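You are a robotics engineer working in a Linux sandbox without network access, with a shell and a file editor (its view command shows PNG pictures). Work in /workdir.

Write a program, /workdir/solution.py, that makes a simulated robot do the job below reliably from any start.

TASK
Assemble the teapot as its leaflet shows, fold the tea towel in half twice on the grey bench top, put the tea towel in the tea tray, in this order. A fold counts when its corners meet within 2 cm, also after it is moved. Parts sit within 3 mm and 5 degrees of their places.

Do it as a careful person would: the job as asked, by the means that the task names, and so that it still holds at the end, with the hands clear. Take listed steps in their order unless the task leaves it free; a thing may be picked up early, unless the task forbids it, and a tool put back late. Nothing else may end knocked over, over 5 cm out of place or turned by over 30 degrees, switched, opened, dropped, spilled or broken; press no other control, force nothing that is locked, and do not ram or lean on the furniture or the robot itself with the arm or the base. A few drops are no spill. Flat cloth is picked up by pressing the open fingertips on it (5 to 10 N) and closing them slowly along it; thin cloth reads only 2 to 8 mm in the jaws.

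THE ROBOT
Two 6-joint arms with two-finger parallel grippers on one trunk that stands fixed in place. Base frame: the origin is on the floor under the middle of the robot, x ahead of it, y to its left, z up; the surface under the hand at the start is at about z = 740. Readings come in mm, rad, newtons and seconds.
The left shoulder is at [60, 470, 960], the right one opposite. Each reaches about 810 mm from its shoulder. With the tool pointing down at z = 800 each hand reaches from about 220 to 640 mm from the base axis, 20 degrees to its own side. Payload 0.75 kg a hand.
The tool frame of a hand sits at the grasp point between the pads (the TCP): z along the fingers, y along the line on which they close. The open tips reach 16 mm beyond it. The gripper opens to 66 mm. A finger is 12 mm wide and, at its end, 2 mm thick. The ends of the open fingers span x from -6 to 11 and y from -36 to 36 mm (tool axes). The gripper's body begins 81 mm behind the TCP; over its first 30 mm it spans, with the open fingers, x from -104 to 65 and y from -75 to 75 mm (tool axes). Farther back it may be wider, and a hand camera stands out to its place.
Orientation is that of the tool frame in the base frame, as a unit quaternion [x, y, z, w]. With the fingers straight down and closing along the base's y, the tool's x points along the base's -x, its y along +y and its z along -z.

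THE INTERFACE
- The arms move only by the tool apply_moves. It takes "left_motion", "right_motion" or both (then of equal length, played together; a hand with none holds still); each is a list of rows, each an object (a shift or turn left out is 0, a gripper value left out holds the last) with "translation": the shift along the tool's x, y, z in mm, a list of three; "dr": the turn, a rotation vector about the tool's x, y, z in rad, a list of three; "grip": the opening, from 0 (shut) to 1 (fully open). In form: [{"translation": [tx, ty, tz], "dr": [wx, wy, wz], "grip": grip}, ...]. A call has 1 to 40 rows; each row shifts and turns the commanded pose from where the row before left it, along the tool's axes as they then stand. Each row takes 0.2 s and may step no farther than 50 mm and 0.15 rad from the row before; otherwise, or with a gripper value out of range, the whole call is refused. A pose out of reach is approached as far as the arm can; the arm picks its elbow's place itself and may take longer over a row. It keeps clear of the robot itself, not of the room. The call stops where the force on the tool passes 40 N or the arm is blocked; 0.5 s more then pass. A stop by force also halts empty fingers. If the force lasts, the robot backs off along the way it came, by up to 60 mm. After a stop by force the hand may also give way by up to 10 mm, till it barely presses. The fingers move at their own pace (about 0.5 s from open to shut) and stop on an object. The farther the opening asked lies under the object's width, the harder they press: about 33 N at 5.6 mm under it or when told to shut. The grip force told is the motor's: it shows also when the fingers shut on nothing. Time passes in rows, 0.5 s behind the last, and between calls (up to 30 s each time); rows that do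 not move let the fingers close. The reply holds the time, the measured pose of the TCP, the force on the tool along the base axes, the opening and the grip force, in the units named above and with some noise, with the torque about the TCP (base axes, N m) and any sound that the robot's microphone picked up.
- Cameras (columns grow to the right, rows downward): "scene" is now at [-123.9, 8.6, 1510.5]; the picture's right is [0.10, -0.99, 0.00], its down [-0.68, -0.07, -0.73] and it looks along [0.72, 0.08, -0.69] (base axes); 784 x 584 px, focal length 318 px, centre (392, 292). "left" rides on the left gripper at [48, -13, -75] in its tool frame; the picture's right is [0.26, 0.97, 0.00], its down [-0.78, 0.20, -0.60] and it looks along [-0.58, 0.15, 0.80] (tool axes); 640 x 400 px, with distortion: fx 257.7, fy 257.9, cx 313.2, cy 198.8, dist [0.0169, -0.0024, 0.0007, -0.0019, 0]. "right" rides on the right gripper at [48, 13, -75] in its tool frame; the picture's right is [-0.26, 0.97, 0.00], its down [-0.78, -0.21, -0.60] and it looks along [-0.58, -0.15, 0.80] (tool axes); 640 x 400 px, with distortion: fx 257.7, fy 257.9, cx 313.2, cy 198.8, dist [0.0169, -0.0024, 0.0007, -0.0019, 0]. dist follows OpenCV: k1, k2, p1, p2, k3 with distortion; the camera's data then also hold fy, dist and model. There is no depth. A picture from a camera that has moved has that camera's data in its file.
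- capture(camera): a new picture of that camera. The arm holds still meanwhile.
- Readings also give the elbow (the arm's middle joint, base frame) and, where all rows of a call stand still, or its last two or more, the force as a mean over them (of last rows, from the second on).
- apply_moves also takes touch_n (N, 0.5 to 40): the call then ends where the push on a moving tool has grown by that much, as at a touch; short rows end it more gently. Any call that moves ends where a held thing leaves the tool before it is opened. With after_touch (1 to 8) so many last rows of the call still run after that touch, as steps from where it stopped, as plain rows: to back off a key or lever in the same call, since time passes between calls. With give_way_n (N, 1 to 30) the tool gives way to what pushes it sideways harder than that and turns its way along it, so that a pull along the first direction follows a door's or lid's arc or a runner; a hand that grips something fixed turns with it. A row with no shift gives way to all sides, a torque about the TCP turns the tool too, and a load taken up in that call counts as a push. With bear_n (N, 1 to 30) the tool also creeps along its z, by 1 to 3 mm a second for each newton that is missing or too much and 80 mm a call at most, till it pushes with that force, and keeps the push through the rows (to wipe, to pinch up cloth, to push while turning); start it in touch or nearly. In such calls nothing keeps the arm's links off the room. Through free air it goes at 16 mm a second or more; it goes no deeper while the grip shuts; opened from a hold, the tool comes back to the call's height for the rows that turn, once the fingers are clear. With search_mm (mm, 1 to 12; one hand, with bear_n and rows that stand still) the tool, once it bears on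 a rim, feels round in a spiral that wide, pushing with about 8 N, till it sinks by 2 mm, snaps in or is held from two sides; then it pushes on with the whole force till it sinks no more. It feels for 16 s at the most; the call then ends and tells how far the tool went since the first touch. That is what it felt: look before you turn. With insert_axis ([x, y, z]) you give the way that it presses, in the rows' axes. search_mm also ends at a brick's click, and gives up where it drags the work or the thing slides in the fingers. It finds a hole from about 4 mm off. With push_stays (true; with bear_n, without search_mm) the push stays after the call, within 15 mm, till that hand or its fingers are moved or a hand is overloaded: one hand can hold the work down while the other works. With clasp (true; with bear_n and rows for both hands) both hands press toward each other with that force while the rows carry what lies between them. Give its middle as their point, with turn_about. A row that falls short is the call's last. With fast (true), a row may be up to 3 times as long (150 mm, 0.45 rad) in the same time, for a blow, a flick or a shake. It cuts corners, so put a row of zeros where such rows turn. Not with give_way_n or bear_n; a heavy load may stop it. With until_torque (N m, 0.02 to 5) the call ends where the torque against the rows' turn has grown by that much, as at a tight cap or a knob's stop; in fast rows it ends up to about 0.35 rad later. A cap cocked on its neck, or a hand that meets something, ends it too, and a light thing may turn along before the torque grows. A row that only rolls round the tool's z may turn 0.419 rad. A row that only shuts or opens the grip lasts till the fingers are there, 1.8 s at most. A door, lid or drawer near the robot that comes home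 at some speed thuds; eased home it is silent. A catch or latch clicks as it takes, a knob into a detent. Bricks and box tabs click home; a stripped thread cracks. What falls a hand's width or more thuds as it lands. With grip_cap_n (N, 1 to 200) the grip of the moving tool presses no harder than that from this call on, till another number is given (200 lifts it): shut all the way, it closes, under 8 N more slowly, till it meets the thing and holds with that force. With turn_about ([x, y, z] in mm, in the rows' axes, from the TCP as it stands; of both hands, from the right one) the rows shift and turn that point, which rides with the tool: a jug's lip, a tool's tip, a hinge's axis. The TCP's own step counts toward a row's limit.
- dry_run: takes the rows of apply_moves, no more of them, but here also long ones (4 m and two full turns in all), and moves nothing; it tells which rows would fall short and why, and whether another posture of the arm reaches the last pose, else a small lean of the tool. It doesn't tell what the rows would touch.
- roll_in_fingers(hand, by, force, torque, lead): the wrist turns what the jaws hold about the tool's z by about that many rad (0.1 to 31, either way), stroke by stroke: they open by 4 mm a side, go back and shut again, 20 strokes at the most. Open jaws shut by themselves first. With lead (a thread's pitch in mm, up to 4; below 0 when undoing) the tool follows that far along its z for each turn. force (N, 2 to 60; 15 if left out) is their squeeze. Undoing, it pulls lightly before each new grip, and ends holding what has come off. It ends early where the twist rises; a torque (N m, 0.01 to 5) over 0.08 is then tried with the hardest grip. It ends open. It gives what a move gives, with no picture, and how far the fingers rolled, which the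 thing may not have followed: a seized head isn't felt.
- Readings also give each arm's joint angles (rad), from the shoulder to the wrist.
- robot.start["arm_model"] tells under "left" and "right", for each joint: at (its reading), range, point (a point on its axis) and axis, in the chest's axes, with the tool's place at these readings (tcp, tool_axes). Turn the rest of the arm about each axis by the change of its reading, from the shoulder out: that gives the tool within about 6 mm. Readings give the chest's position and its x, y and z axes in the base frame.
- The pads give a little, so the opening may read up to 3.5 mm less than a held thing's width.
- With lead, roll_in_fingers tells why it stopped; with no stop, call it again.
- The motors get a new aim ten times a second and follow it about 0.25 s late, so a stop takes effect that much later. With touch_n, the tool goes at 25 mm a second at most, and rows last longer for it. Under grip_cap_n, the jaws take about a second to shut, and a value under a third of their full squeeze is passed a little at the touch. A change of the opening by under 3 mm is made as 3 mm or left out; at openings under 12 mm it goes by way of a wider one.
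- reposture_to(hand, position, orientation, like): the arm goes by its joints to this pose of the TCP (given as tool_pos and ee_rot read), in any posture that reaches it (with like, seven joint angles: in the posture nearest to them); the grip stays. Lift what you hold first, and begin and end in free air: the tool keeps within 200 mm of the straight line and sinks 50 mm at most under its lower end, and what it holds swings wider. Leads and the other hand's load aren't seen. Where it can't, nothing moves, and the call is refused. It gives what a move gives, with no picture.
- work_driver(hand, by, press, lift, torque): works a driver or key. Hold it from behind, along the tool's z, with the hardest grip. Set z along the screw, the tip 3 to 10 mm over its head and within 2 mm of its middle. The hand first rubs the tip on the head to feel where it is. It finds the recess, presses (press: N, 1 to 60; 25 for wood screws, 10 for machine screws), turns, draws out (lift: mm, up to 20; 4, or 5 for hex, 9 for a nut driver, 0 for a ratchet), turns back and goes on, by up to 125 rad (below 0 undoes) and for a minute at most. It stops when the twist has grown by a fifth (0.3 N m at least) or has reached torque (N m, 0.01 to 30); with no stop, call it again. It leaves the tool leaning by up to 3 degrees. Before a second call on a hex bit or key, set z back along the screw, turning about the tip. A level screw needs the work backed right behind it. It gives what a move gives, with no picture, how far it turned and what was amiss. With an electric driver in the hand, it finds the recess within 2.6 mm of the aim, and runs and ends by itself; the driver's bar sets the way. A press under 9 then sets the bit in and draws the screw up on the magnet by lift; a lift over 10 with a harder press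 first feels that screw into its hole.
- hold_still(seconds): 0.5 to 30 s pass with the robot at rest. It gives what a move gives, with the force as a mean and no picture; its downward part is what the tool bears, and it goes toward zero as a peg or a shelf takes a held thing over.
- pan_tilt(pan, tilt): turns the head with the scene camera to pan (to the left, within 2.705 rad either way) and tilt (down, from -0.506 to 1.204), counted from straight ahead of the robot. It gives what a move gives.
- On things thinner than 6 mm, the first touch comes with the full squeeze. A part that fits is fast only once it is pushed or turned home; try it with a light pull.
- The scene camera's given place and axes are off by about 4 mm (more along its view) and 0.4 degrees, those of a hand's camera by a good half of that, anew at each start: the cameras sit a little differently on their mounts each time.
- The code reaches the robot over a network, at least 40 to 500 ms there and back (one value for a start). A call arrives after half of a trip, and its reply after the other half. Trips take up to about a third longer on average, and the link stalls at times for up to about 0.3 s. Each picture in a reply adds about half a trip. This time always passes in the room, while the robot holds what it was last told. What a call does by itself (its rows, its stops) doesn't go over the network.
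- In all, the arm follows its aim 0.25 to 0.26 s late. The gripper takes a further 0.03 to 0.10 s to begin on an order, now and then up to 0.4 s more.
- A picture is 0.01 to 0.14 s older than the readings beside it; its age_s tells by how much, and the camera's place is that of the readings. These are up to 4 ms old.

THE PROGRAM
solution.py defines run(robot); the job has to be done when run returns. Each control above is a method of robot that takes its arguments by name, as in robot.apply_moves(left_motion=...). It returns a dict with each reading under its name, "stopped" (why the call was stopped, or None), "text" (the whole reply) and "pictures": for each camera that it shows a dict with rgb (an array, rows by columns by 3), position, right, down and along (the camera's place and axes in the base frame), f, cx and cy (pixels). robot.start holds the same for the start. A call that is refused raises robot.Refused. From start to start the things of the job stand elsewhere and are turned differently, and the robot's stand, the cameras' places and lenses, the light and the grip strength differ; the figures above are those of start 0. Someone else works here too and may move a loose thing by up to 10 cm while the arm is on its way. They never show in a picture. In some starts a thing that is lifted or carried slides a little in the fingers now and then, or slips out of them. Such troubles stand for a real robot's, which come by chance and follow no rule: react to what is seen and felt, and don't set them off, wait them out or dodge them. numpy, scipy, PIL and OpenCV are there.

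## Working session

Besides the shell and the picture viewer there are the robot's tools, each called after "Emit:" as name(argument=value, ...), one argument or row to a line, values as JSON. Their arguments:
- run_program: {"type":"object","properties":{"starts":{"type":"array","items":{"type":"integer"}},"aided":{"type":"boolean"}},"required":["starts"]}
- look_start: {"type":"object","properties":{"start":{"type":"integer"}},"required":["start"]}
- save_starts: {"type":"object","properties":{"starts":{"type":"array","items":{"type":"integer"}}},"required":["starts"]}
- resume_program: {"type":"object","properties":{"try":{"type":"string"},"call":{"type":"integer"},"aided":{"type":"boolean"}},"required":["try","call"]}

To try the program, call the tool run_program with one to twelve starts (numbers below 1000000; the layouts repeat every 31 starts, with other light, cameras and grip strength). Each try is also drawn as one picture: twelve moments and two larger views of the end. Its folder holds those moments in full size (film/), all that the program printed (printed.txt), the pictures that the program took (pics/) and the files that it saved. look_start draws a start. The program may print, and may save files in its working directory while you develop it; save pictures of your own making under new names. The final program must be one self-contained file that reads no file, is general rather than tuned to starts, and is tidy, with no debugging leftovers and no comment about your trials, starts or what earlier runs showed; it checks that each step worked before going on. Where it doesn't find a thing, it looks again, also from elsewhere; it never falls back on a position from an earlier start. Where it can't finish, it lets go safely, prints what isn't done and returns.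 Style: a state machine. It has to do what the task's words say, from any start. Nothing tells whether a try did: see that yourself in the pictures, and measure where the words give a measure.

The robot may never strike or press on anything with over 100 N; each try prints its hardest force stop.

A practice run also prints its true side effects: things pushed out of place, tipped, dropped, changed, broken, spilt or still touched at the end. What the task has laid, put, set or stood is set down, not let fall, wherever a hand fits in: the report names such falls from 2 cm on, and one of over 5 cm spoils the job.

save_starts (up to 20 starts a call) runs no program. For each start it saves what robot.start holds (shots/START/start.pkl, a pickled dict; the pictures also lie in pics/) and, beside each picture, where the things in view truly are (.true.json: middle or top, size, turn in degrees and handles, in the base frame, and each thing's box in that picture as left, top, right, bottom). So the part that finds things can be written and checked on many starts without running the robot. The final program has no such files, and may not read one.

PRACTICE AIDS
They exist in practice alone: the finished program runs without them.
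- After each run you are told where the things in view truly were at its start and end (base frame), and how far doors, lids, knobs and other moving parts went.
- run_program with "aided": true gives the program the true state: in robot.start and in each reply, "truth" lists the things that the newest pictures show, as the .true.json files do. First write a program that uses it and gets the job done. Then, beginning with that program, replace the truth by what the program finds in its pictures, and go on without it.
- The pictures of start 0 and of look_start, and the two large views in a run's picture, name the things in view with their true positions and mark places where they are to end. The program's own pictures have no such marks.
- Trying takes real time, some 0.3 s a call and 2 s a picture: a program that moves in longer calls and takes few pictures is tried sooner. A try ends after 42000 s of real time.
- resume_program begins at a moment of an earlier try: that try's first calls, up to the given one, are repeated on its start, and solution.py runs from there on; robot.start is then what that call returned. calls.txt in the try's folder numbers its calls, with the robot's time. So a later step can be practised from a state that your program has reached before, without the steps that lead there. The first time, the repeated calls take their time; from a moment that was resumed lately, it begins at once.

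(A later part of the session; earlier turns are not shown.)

View /tmp/m.png

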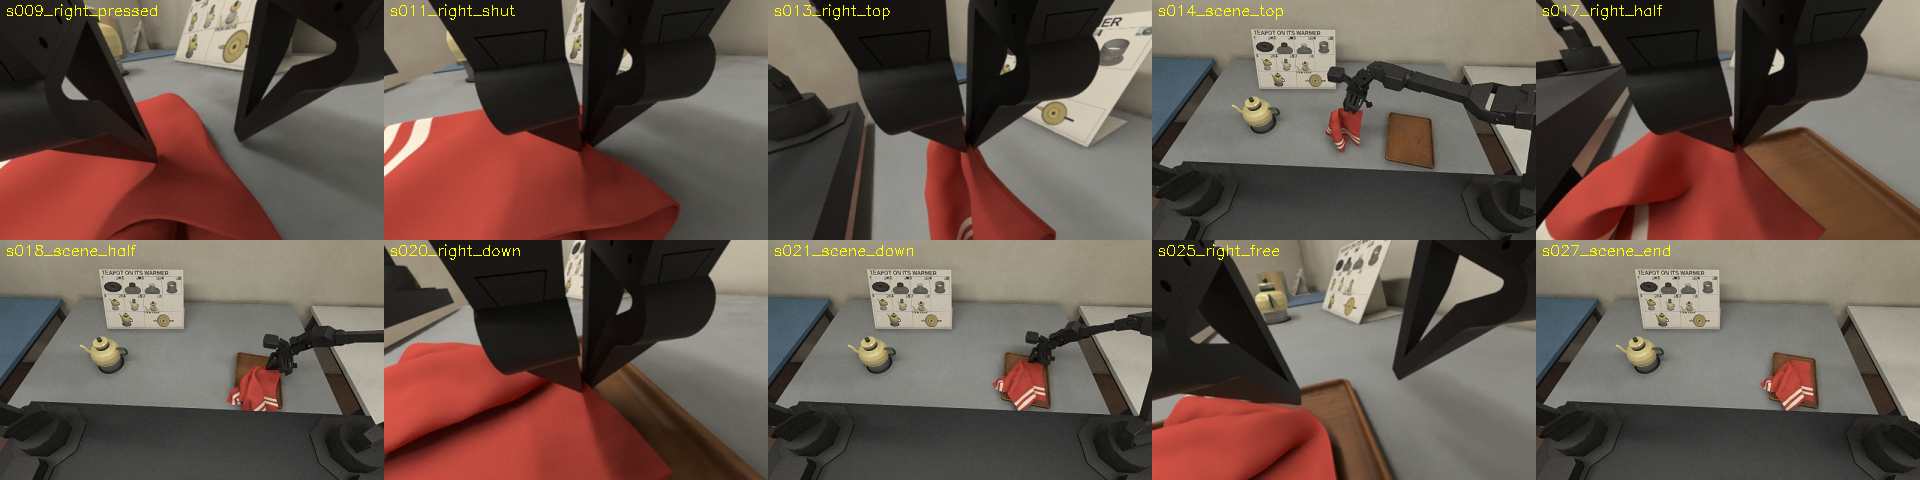

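```bash
cd /workdir && ls && wc -l src/*.py dev/*.py && cat src/00_head.py src/10_arm.py
```

```text
build.py
dev
log.txt
pics
runs
shots
solution.py
src
start0
tab.py
    61 src/00_head.py
   212 src/10_arm.py
   130 src/20_view.py
   203 src/30_parts.py
    65 src/40_calib.py
   156 src/50_bench.py
    39 src/60_grasp.py
   108 src/70_worker.py
   231 src/75_assembly.py
    13 dev/asm.py
   168 dev/ba.py
     7 dev/c1.py
    20 dev/c2.py
    23 dev/c3.py
    16 dev/c4.py
    13 dev/c5.py
    28 dev/c6.py
     1 dev/c7.py
    20 dev/c8.py
    15 dev/c9.py
    18 dev/cal_t.py
    17 dev/cal_u.py
    23 dev/cam.py
   118 dev/cl.py
    51 dev/cloth1.py
     8 dev/clr_t.py
    24 dev/col.py
     9 dev/crop.py
    79 dev/dbg.py
    24 dev/errfit.py
    29 dev/fing1.py
    89 dev/fing2.py
    28 dev/fit_t.py
     6 dev/h1.py
    18 dev/hand_t.py
    10 dev/hold_s.py
    15 dev/hold_t.py
    22 dev/kin.py
    22 dev/kin2.py
    26 dev/kin3.py
    22 dev/kin4.py
    13 dev/lay.py
    30 dev/lib0.py
    58 dev/lib1.py
    23 dev/m1.py
    15 dev/m2.py
    10 dev/m3.py
    10 dev/m4.py
     8 dev/m5.py
     7 dev/m6.py
    15 dev/m7.py
    11 dev/m8.py
    20 dev/m9.py
    13 dev/mark.py
    22 dev/mark_t.py
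    13 dev/mont.py
    21 dev/ov.py
    74 dev/prof.py
     8 dev/rep.py
    10 dev/scan_t.py
    14 dev/seat_t.py
    10 dev/sheet.py
  1416 dev/sol.py
    11 dev/stiff.py
    28 dev/survey0.py
    11 dev/t1.py
    21 dev/vw.py
  4079 total
"""Assemble the teapot, fold the tea towel twice and lay it in the tea tray.

Lengths are in mm and angles in rad, in the robot's base frame unless said otherwise.
"""
from collections import namedtuple

import cv2
import numpy as np
from scipy.optimize import least_squares
from scipy.spatial import cKDTree
from scipy.spatial.transform import Rotation

DEG = np.pi / 180
BENCH = 740.0
UP = np.array([0.0, 0.0, 1.0])


class StepFailed(Exception):
    """A step did not come out as it should."""


def rot(vector):
    return Rotation.from_rotvec(vector).as_matrix()


def rot_y(angle):
    c, s = np.cos(angle), np.sin(angle)
    return np.array([[c, 0, s], [0, 1, 0], [-s, 0, c]])


def rot_z(angle):
    c, s = np.cos(angle), np.sin(angle)
    return np.array([[c, -s, 0], [s, c, 0], [0, 0, 1]])


def rotvec(matrix):
    return Rotation.from_matrix(matrix).as_rotvec()


def length(vector):
    return np.linalg.norm(vector, axis=-1)


def unit(vector):
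    return vector / (length(vector)[..., None] + 1e-12)


def at_height(point, z):
    return np.array([point[0], point[1], z], float)


def bearing(vector):
    return np.arctan2(vector[1], vector[0])


def direction(angle):
    return np.array([np.cos(angle), np.sin(angle), 0.0])


def wrap(angle, period=2 * np.pi):
    return (angle + period / 2) % period - period / 2
# ---------------------------------------------------------------- arms

UPPER_ARM, FOREARM, HAND = 305.85, 300.0, 199.7
MAX_OPENING = 66.0
FINGERTIP = np.array([3.5, 0.0, 16.0])
TOOL_DOWN = np.diag([-1.0, 1.0, -1.0])
CAMERA_MOUNT = {"left": ([47.72, -12.53, -76.33], [-0.5437, -0.4186, 1.2640]),
                "right": ([48.93, 12.48, -74.88], [-0.4482, -0.5821, 1.7588])}


class Arm:
    """Kinematics, calibration and friction state of one arm. A pose is (point, axes)."""

    def __init__(self, side):
        self.side = side
        self.sign = 1 if side == "left" else -1
        self.shoulder = self.given_shoulder = np.array([60.0, 470.0 * self.sign, 960.0])
        self.stand = np.eye(3)      # how the arm is tilted on its shoulder
        self.mount = (np.array(CAMERA_MOUNT[side][0]), rot(CAMERA_MOUNT[side][1]))
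        self.joints = np.zeros(6)   # as the motors read them
        self.offset = np.zeros(6)   # true angle minus reading
        self.slack = np.zeros(6)    # where each aim stands in its friction band, -1 to 1
        self.opening = MAX_OPENING
        self.force = self.moment = np.zeros(3)

    def chain(self, q):
        """Elbow, wrist, TCP and tool axes at the joint angles q."""
        upper = self.stand @ rot_z(q[0]) @ rot_y(q[1])
        fore = upper @ rot_y(q[2])
        axes = fore @ rot_z(q[3]) @ rot_y(q[4]) @ rot_z(q[5])
        elbow = self.shoulder + UPPER_ARM * upper[:, 2]
        wrist = elbow + FOREARM * fore[:, 2]
        return elbow, wrist, wrist + HAND * axes[:, 2], axes

    def forward(self, q):
        return self.chain(q)[2:]

    def inverse(self, pose):
        return self.angles((pose[0] - self.shoulder) @ self.stand, self.stand.T @ pose[1])

    @staticmethod
    def angles(point, axes):
        """The joint angles for a pose given in the shoulder's frame."""
        wrist = point - HAND * axes[:, 2]
        cosine = (wrist @ wrist - UPPER_ARM ** 2 - FOREARM ** 2) / (2 * UPPER_ARM * FOREARM)
        elbow = np.arccos(np.clip(cosine, -1, 1))
        waist = bearing(wrist)
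        shoulder = (np.arctan2(length(wrist[:2]), wrist[2])
                    - np.arctan2(FOREARM * np.sin(elbow), UPPER_ARM + FOREARM * np.cos(elbow)))
        rest = (rot_z(waist) @ rot_y(shoulder + elbow)).T @ axes
        twist = wrap(np.arctan2(rest[1, 2], rest[0, 2]), np.pi)
        rest = rot_z(-twist) @ rest
        return np.array([waist, shoulder, elbow, twist,
                         np.arctan2(rest[0, 2], rest[2, 2]), np.arctan2(rest[1, 0], rest[1, 1])])

    def reaches(self, pose):
        """Whether the pose keeps clear of the joints' ends and of a straight elbow or wrist."""
        q = self.inverse(pose) / DEG
        return q[1] < 77 and 28 < q[2] < 158 and length((pose[0] - self.shoulder)[:2]) > 165 and abs(q[3]) < 75 and 12 < q[4] < 115 and abs(q[5]) < 166

    @property
    def pose(self):
        return self.forward(self.joints + self.offset)

    def facing(self, point, lean=0.0, roll=0.0):
        """Tool axes pointing down at a point, leaning away from the shoulder."""
        return rot_z(bearing(point - self.shoulder)) @ rot_y(-lean) @ rot_z(roll) @ TOOL_DOWN

    @staticmethod
    def friction(q):
        """Sag under gravity and half the width of the friction band, for each joint."""
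        fore, hand = np.sin(q[1] + q[2]), np.sin(q[1] + q[2] + q[4])
        load = np.sin(q[1]) + 0.76 * fore + 0.19 * hand
        sag = np.array([0, 14.2 * load, 9.2 * fore, 0, 5.2 * hand, 0])
        band = np.array([2.2, 4.3 + 6.6 * abs(load), 5.5, 2.1, 2.6, 2.1])
        return sag / 1000, band / 1000

    def aim(self, q, slack):
        sag, band = self.friction(q)
        return q - sag + slack * band

    def aims(self, path):
        """Joint aims that take the tool along the path, beginning with the present aim."""
        q, slack = self.joints, self.slack
        aims = [self.aim(q, slack)]
        for index, pose in enumerate(path):
            goal = self.inverse(pose) - self.offset
            ahead = np.clip(slack + (goal - q) / 0.0005, -1, 1)
            if index == 0:
                aims.append(self.aim(q, slack + 0.8 * (ahead - slack)))
            q, slack = goal, ahead
            aims.append(self.aim(q, slack))
        return np.array(aims)

    def read(self, reply, aim=None):
        """Take in the readings, and work out where the last aim stands in the friction band."""
        side = self.side
        axes = Rotation.from_quat(reply[side + "_ee_rot"]).as_matrix()
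        self.joints = self.angles(reply[side + "_tool_pos"] - self.given_shoulder, axes)
        self.opening = reply[side + "_gripper_width"]
        self.force = np.array(reply[side + "_ft_force"])
        self.moment = np.array(reply[side + "_moment"])
        if aim is not None:
            sag, band = self.friction(self.joints)
            self.slack = np.clip((aim - self.joints + sag) / band, -1, 1)

    def line(self, goal, step=30.0, start=None, count=None):
        """Poses along a straight line; the hand turns the way that its wrist allows."""
        point, axes = start = start or self.pose
        change = self.inverse(goal) - self.inverse(start)
        yaw = rotvec(goal[1] @ axes.T)[2]
        yaw += 2 * np.pi * np.round((change[0] - change[5] - yaw) / (2 * np.pi))
        rest = rotvec(rot_z(-yaw) @ goal[1] @ axes.T)
        turn = abs(yaw) + length(rest)
        count = count or int(np.ceil(max(length(goal[0] - point) / step, turn / min(0.12, step / 150), 1)))
        return [(point + (goal[0] - point) * t, rot_z(yaw * t) @ rot(rest * t) @ axes)
                for t in np.arange(1, count + 1) / count]


def tips_of(pose):
    return pose[0] + pose[1] @ FINGERTIP


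def tips_at(point, axes):
    return point - axes @ FINGERTIP, axes


def raised(pose, height):
    return pose[0] + height * UP, pose[1]


def rows_between(poses):
    return [{"translation": (a[1].T @ (b[0] - a[0])).tolist(), "dr": rotvec(a[1].T @ b[1]).tolist()}
            for a, b in zip(poses, poses[1:])]


class Rig:
    """The robot's motions, in true poses."""

    def __init__(self, robot):
        self.robot = robot
        self.left, self.right = self.arms = Arm("left"), Arm("right")
        for arm in self.arms:
            arm.read(robot.start)

    def play(self, rows, aims=None, **options):
        """One call of apply_moves. Returns whether it ended at a touch that was asked for."""
        reply = self.robot.apply_moves(**{arm.side + "_motion": rows[arm] for arm in rows}, **options)
        dbg_reply(reply, rows, options)  #DBG
        stopped = reply["stopped"]
        for arm in self.arms:
            arm.read(reply, (aims or {}).get(arm))
            if stopped and arm in rows:
                arm.read(reply, arm.joints)
        if stopped and "as much as was asked" not in stopped:
            raise StepFailed(stopped)
        return bool(stopped)

    def follow(self, paths, rest=2, **options):
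        """Move the arms together along paths of equal length, then let them come to rest."""
        aims = {arm: arm.aims(path) for arm, path in paths.items()}
        parts = 1
        for arm in aims:
            rows = rows_between([arm.forward(q) for q in aims[arm]])
            parts = np.maximum(parts, [max(length(np.array(row["translation"])) / 46,
                                           length(np.array(row["dr"])) / 0.14) for row in rows])
        rows = {}
        for arm, coarse in aims.items():
            fine = [coarse[0]]
            for a, b, n in zip(coarse, coarse[1:], np.ceil(parts).astype(int)):
                fine += [a + (b - a) * (k + 1) / n for k in range(n)]
            aims[arm] = fine[1:] + fine[-1:] * rest
            rows[arm] = rows_between([arm.forward(q) for q in fine]) + [{}] * rest
        for first in range(0, len(rows[arm]), 40):
            batch = slice(first, first + 40)
            if self.play({arm: rows[arm][batch] for arm in rows},
                         {arm: aims[arm][batch][-1] for arm in rows}, **options):
                return True
        return False

    def move(self, arm, *poses, step=30.0, **options):
        """Move one arm in straight lines through the poses."""
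        path = [arm.pose]
        for pose in poses:
            path += arm.line(pose, step, path[-1])
        return self.follow({arm: path[1:]}, **options)

    def shift(self, arm, by, **options):
        point, axes = arm.pose
        return self.move(arm, (point + by, axes), **options)

    def settle(self, arm, pose, tolerance=1.0, step=15.0):
        """Move to the pose and correct until the readings agree with it."""
        for _ in range(5):
            if length(arm.pose[0] - pose[0]) < tolerance:
                break
            self.move(arm, pose, step=step)

    def press(self, arms, force):
        """Sink in short steps until each hand pushes down with this force; the arms are stiffer close in."""
        for _ in range(14):
            steps = {arm: -UP * max(length((arm.pose[0] - arm.shoulder)[:2]) / 280, 1.2)
                     for arm in arms if arm.force[2] < force}
            if not steps:
                return
            self.play({arm: [{"translation": (step @ arm.pose[1]).tolist()}, {}, {}] for arm, step in steps.items()})
        raise StepFailed("the fingers found nothing to press on")

    def grip(self, arms, *openings, **options):
        """Take the jaws through these openings, in mm."""
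        rows = [{"grip": float(np.clip(opening / MAX_OPENING, 0, 1))} for opening in openings] + [{}]
        self.play({arm: rows for arm in arms}, **options)
```

```bash
cd /workdir && cat dev/cl.py dev/mk.sh dev/last.sh build.py
```

```text
def T(w,cam='scene'):
    w.picture(cam);return np.array(truth('towel')['own_corners'])
def tip_pose(p,axes,z=0): return tips_at(at_height(p,741+z+6*abs(axes[2,0])),axes)
def slide(w,shifts,openings):
    w.play({a:[{"translation":(s@a.pose[1]/len(openings)).tolist(),"grip":o/66} for o in openings]+[{},{}] for a,s in shifts.items()})
def pinch(w,poses,gap,force=6,pre=None):
    arms=list(poses);w.grip(arms,gap,grip_cap_n=200)
    for a in arms: w.travel(a,raised(poses[a],25))
    both(w,{a:raised(poses[a],12) for a in arms},3);both(w,poses,4)
    w.press(arms,force);dbg('pressed',[(tips_of(a.pose)-tips_of(poses[a]),a.force) for a in arms])
    if pre: slide(w,pre,[gap]*3)
    try: w.grip(arms,*np.linspace(gap,0,int(gap/4)+1)[1:],0)
    except StepFailed: w.grip(arms,0,0)
    dbg('shut',[(a.opening,tips_of(a.pose)-tips_of(poses[a]),a.force) for a in arms])
def snap(w,cams,name):
    from PIL import Image
    for cam in cams.split():
        im=w.picture(cam)['rgb'];Image.fromarray(im if cam=='scene' else im[::-1,::-1]).save(f"s{_ST['n']:03d}_{cam}_{name}.png")
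    dbg(name,dbg_true('towel'),[(tips_of(a.pose),a.opening) for a in w.arms])
def both(w,goals,count,**k): w.follow({a:a.line(g,count=count) for a,g in goals.items()},**k)
def tilted(p,ax,inw,gap,t):
    ax2=rot(-t*DEG*np.cross(UP,inw))@ax
    return tips_at(at_height(p,740.5+6*abs(ax[2,0])+gap/2*np.sin(abs(t)*DEG)),ax2)
def trial(robot,spec,force=6,pre=12):
    w=Worker(Spy(robot));dbg_restore(w);L,R=w.arms;c=T(w);low={R:1,L:2};up={R:0,L:3};poses={};inw={}
    for a,(h,gap,out,side,t) in zip(w.arms,spec):
        inw[a]=direction(-a.sign*(h-90 if h else 90)*DEG);ax=tool_axes(-a.sign*h*DEG,(15 if h else -10)*DEG)
        poses[a]=tilted(c[low[a]]+inw[a]*(gap/2-out)+side*direction(-a.sign*h*DEG),ax,inw[a],gap,t)
    pinch(w,poses,gap,force,pre=pre and {a:inw[a]*pre for a in w.arms});snap(w,'left right','shut')
    both(w,{a:raised(a.pose,50) for a in w.arms},6);snap(w,'left right','up');d=np.array(truth('towel')['own_corners'])
    dbg('HELD',[(a.opening,(d[[up[a],low[a]]]-tips_of(a.pose))@a.pose[1]) for a in w.arms])
def shut(w,a,gap):
    try: w.grip([a],*np.linspace(gap,0,int(gap/3.3)+1)[1:],0)
    except StepFailed: w.grip([a],0,0)
def rel(a):
    d=np.array(truth('towel')['own_corners']);dbg('   from tips',length(d-tips_of(a.pose)),a.opening)
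def push(w,poses,force):
    both(w,{a:raised(poses[a],16) for a in poses},4);both(w,{a:raised(poses[a],6) for a in poses},4)
    f0={a:a.force[2] for a in poses};hist=[]
    both(w,{a:raised(poses[a],1) for a in poses},2)
    for _ in range(14):
        hist.append([(tips_of(a.pose)[2]-tips_of(poses[a])[2],a.force[2]-f0[a]) for a in poses])
        st={a:-UP*max(length((a.pose[0]-a.shoulder)[:2])/200,1.2) for a in poses if a.force[2]-f0[a]<force}
        if not st: break
        w.play({a:[{"translation":(s@a.pose[1]).tolist()},{},{}] for a,s in st.items()})
    dbg('push base',np.array(list(f0.values())),str(np.round(hist,1).transpose(1,0,2).tolist()),[tips_of(a.pose)-tips_of(poses[a]) for a in poses])
def shut2(w,arms,gap,st=3.3):
    try: w.grip(arms,*np.linspace(gap,0,int(gap/st)+1)[1:],0)
    except StepFailed: w.grip(arms,0,0)
def mfold(w,ends,gap,half,leans,goal,name):
    L,R=w.arms;u=unit(at_height(ends[L]-ends[R],0));h=bearing(u);fw=np.cross(UP,u)
    ax={a:tool_axes(h+(np.pi if a is L else 0),leans[a]*DEG) for a in w.arms}
    poses={a:tip_pose(ends[a],ax[a]) for a in w.arms}
    w.grip(w.arms,gap,grip_cap_n=200)
    for a in w.arms: w.travel(a,raised(poses[a],30))
    push(w,poses,7);snap(w,'left right',name+'pressed')
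    shut2(w,w.arms,gap);snap(w,'left right',name+'shut')
    hang=half-gap/2
    both(w,{a:raised(poses[a],hang+25) for a in w.arms},12);snap(w,'left right scene',name+'top')
    mid=(ends[L]+ends[R])/2;sh=at_height(goal-mid,0)
    at=lambda f,z:{a:(poses[a][0]+sh+f*fw+z*UP,ax[a]) for a in w.arms}
    both(w,at(-1.15*(hang+10),hang+15),5)
    both(w,at(0,6),16);snap(w,'left right',name+'down')
    slide(w,{a:fw*10 for a in w.arms},[10,18,26])
    both(w,at(gap/2+30,5),8);both(w,at(gap/2+30,60),3);w.grip(w.arms,66);snap(w,'left right',name+'free')
    both(w,{a:(a.pose[0]+[30,a.sign*80,60],a.pose[1]) for a in w.arms},4)
    w.park(*w.arms);snap(w,'scene',name+'end')
def zoom(w,a,name,at=None,size=(110,70)):
    from PIL import Image
    v=View(w.picture(a.side),a);x,y=v.project(tips_of(a.pose) if at is None else at).astype(int)
    Image.fromarray(v.rgb).crop((x-size[0],y-size[1],x+size[0],y+size[1])).rotate(180).resize((640,400),Image.BICUBIC).save(f"s{_ST['n']:03d}_{name}.png")
    return np.array(truth('towel')['own_corners'])
def safe_grip(w,arms,*o,**k):
    try: w.grip(arms,*o,**k)
    except StepFailed: pass
def firm(w,arms,force):
    """press and level by the torque"""
    for _ in range(14):
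        rows={}
        for a in arms:
            ax=a.pose[1];axis=np.cross(ax[:,1],UP);m=a.moment@axis;lack=force-a.force[2]
            if lack>2 or abs(m)>0.2*force*a.opening/2000+.03:
                st=np.clip(lack/5,0,2)*max(length((a.pose[0]-a.shoulder)[:2])/280,1.2);tu=rot(axis*np.clip(m*2.0,-1,1)*DEG)
                off=ax@FINGERTIP
                rows[a]=[{"translation":((-st*UP+off-tu@off)@ax).tolist(),"dr":rotvec(ax.T@tu@ax).tolist()},{},{}]
        if not rows: break
        w.play(rows)
    dbg('firm',_,[np.array([a.force[2],100*a.moment@np.cross(a.pose[1][:,1],UP),np.arcsin(a.pose[1][2,1])/DEG*10]) for a in arms])
def shut3(w,arms,gap,force,last=15):
    for _ in range(4):
        try:
            g=min(a.opening for a in arms);w.grip(arms,*np.arange(g-3.3,last,-3.3),0);return
        except StepFailed:
            if max(a.opening for a in arms)<12: break
            firm(w,arms,force)
    safe_grip(w,arms,0,0)
def hand(h,lean,side):
    """side>0: fingers point toward tool +y's opposite (so that the +y finger is lowest)"""
    return tool_axes(h*DEG,lean*DEG)@rot(np.array([side*DEG,0,0]))
def finger_at(p,ax,gap,s=1): return tips_at(np.array(p,float)-s*gap/2*ax[:,1],ax)
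def close_on(w,a,gap,to=0,s=1,n=6):
    rows=[{"translation":[0,s*(gap-to)/2/n,0],"grip":g/66} for g in np.linspace(gap,to,n+1)[1:]]+[{},{},{}]
    try: w.play({a:rows})
    except StepFailed: w.grip([a],to,to)
_follow=Rig.follow
def follow(self,paths,*a,**k):
    L,R=self.arms;n=len(next(iter(paths.values())));P={x:paths.get(x,[x.pose]*n) for x in self.arms}
    g=[min(room(L,l,L.opening,hand_points(r,R.opening)),room(R,r,R.opening,hand_points(l,L.opening))) for l,r in zip(P[L],P[R]) if length(l[0]-r[0])<330]
    ob=self.bench.obstacles();ob=ob[ob[:,2]>765];o=min(room(x,p,x.opening,ob) for x in paths for p in paths[x])
    bad=[(x.side,i,x.inverse(p)/DEG) for x in paths for i,p in enumerate(paths[x]) if not x.reaches(p)]
    if g and min(g)<15 or o<10 or bad: dbg('   close',min(g+[99]),'obst',o,bad[-1:])
    if g and min(g)<2: raise StepFailed('hands collide')
    return _follow(self,paths,*a,**k)
Rig.follow=follow
def outline(w,z=744):
    v=w.scene_view();m=cv2.morphologyEx((v.colour[...,1]>0.55).astype(np.uint8),cv2.MORPH_CLOSE,np.ones((11,11)))
    cs=max(cv2.findContours(m,cv2.RETR_EXTERNAL,cv2.CHAIN_APPROX_NONE)[0],key=lambda c:cv2.contourArea(c)*(abs(v.cast(c[0,0].astype(float),z)-[450,0,z]).max()<500))
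    P=np.array([v.cast(p.astype(float),z) for p in cs[:,0]]);return cv2.boxPoints(cv2.minAreaRect(P[:,:2].astype(np.float32)))
cat dev/cl.py dev/$1.py > /tmp/main.py; shift; python build.py dev /tmp/main.py ${@:-runs/014_start25/state349.pkl}
python solution.py
d=$(ls -d runs/* | tail -1); echo $d; cut -c1-${W:-300} $d/log.txt | sed 's/array//g; s/{}//; s/ d03.*d13 [0-9]*//; s/  */ /g'; cat $d/printed.txt | tail -5; rm -f /tmp/m.png; python 2>/dev/null dev/mont.py /tmp/m.png ${1:-4} ${2:-0.6} 0 $d/s[0-9]*.png
import sys,glob
# build.py final | dev [main file]
mode=sys.argv[1];out=[]
files=sorted(glob.glob('src/*.py'))
for f in files:
    s=open(f).read()
    if mode=='final': s=''.join(l for l in s.splitlines(True) if '#DBG' not in l)
    out.append(s.rstrip('\n')+'\n')
    if mode!='final' and f.endswith('00_head.py'): out.append(open('dev/dbg.py').read())
if len(sys.argv)>3:
    import pickle,base64
    out.append('STATES=%r\n'%base64.b64encode(pickle.dumps([pickle.load(open(f,'rb')) for f in sys.argv[3:]])))
if len(sys.argv)>2: out.append(open(sys.argv[2]).read())
open('dev/sol.py' if mode=='lib' else 'solution.py','w').write('\n\n'.join(out))
```

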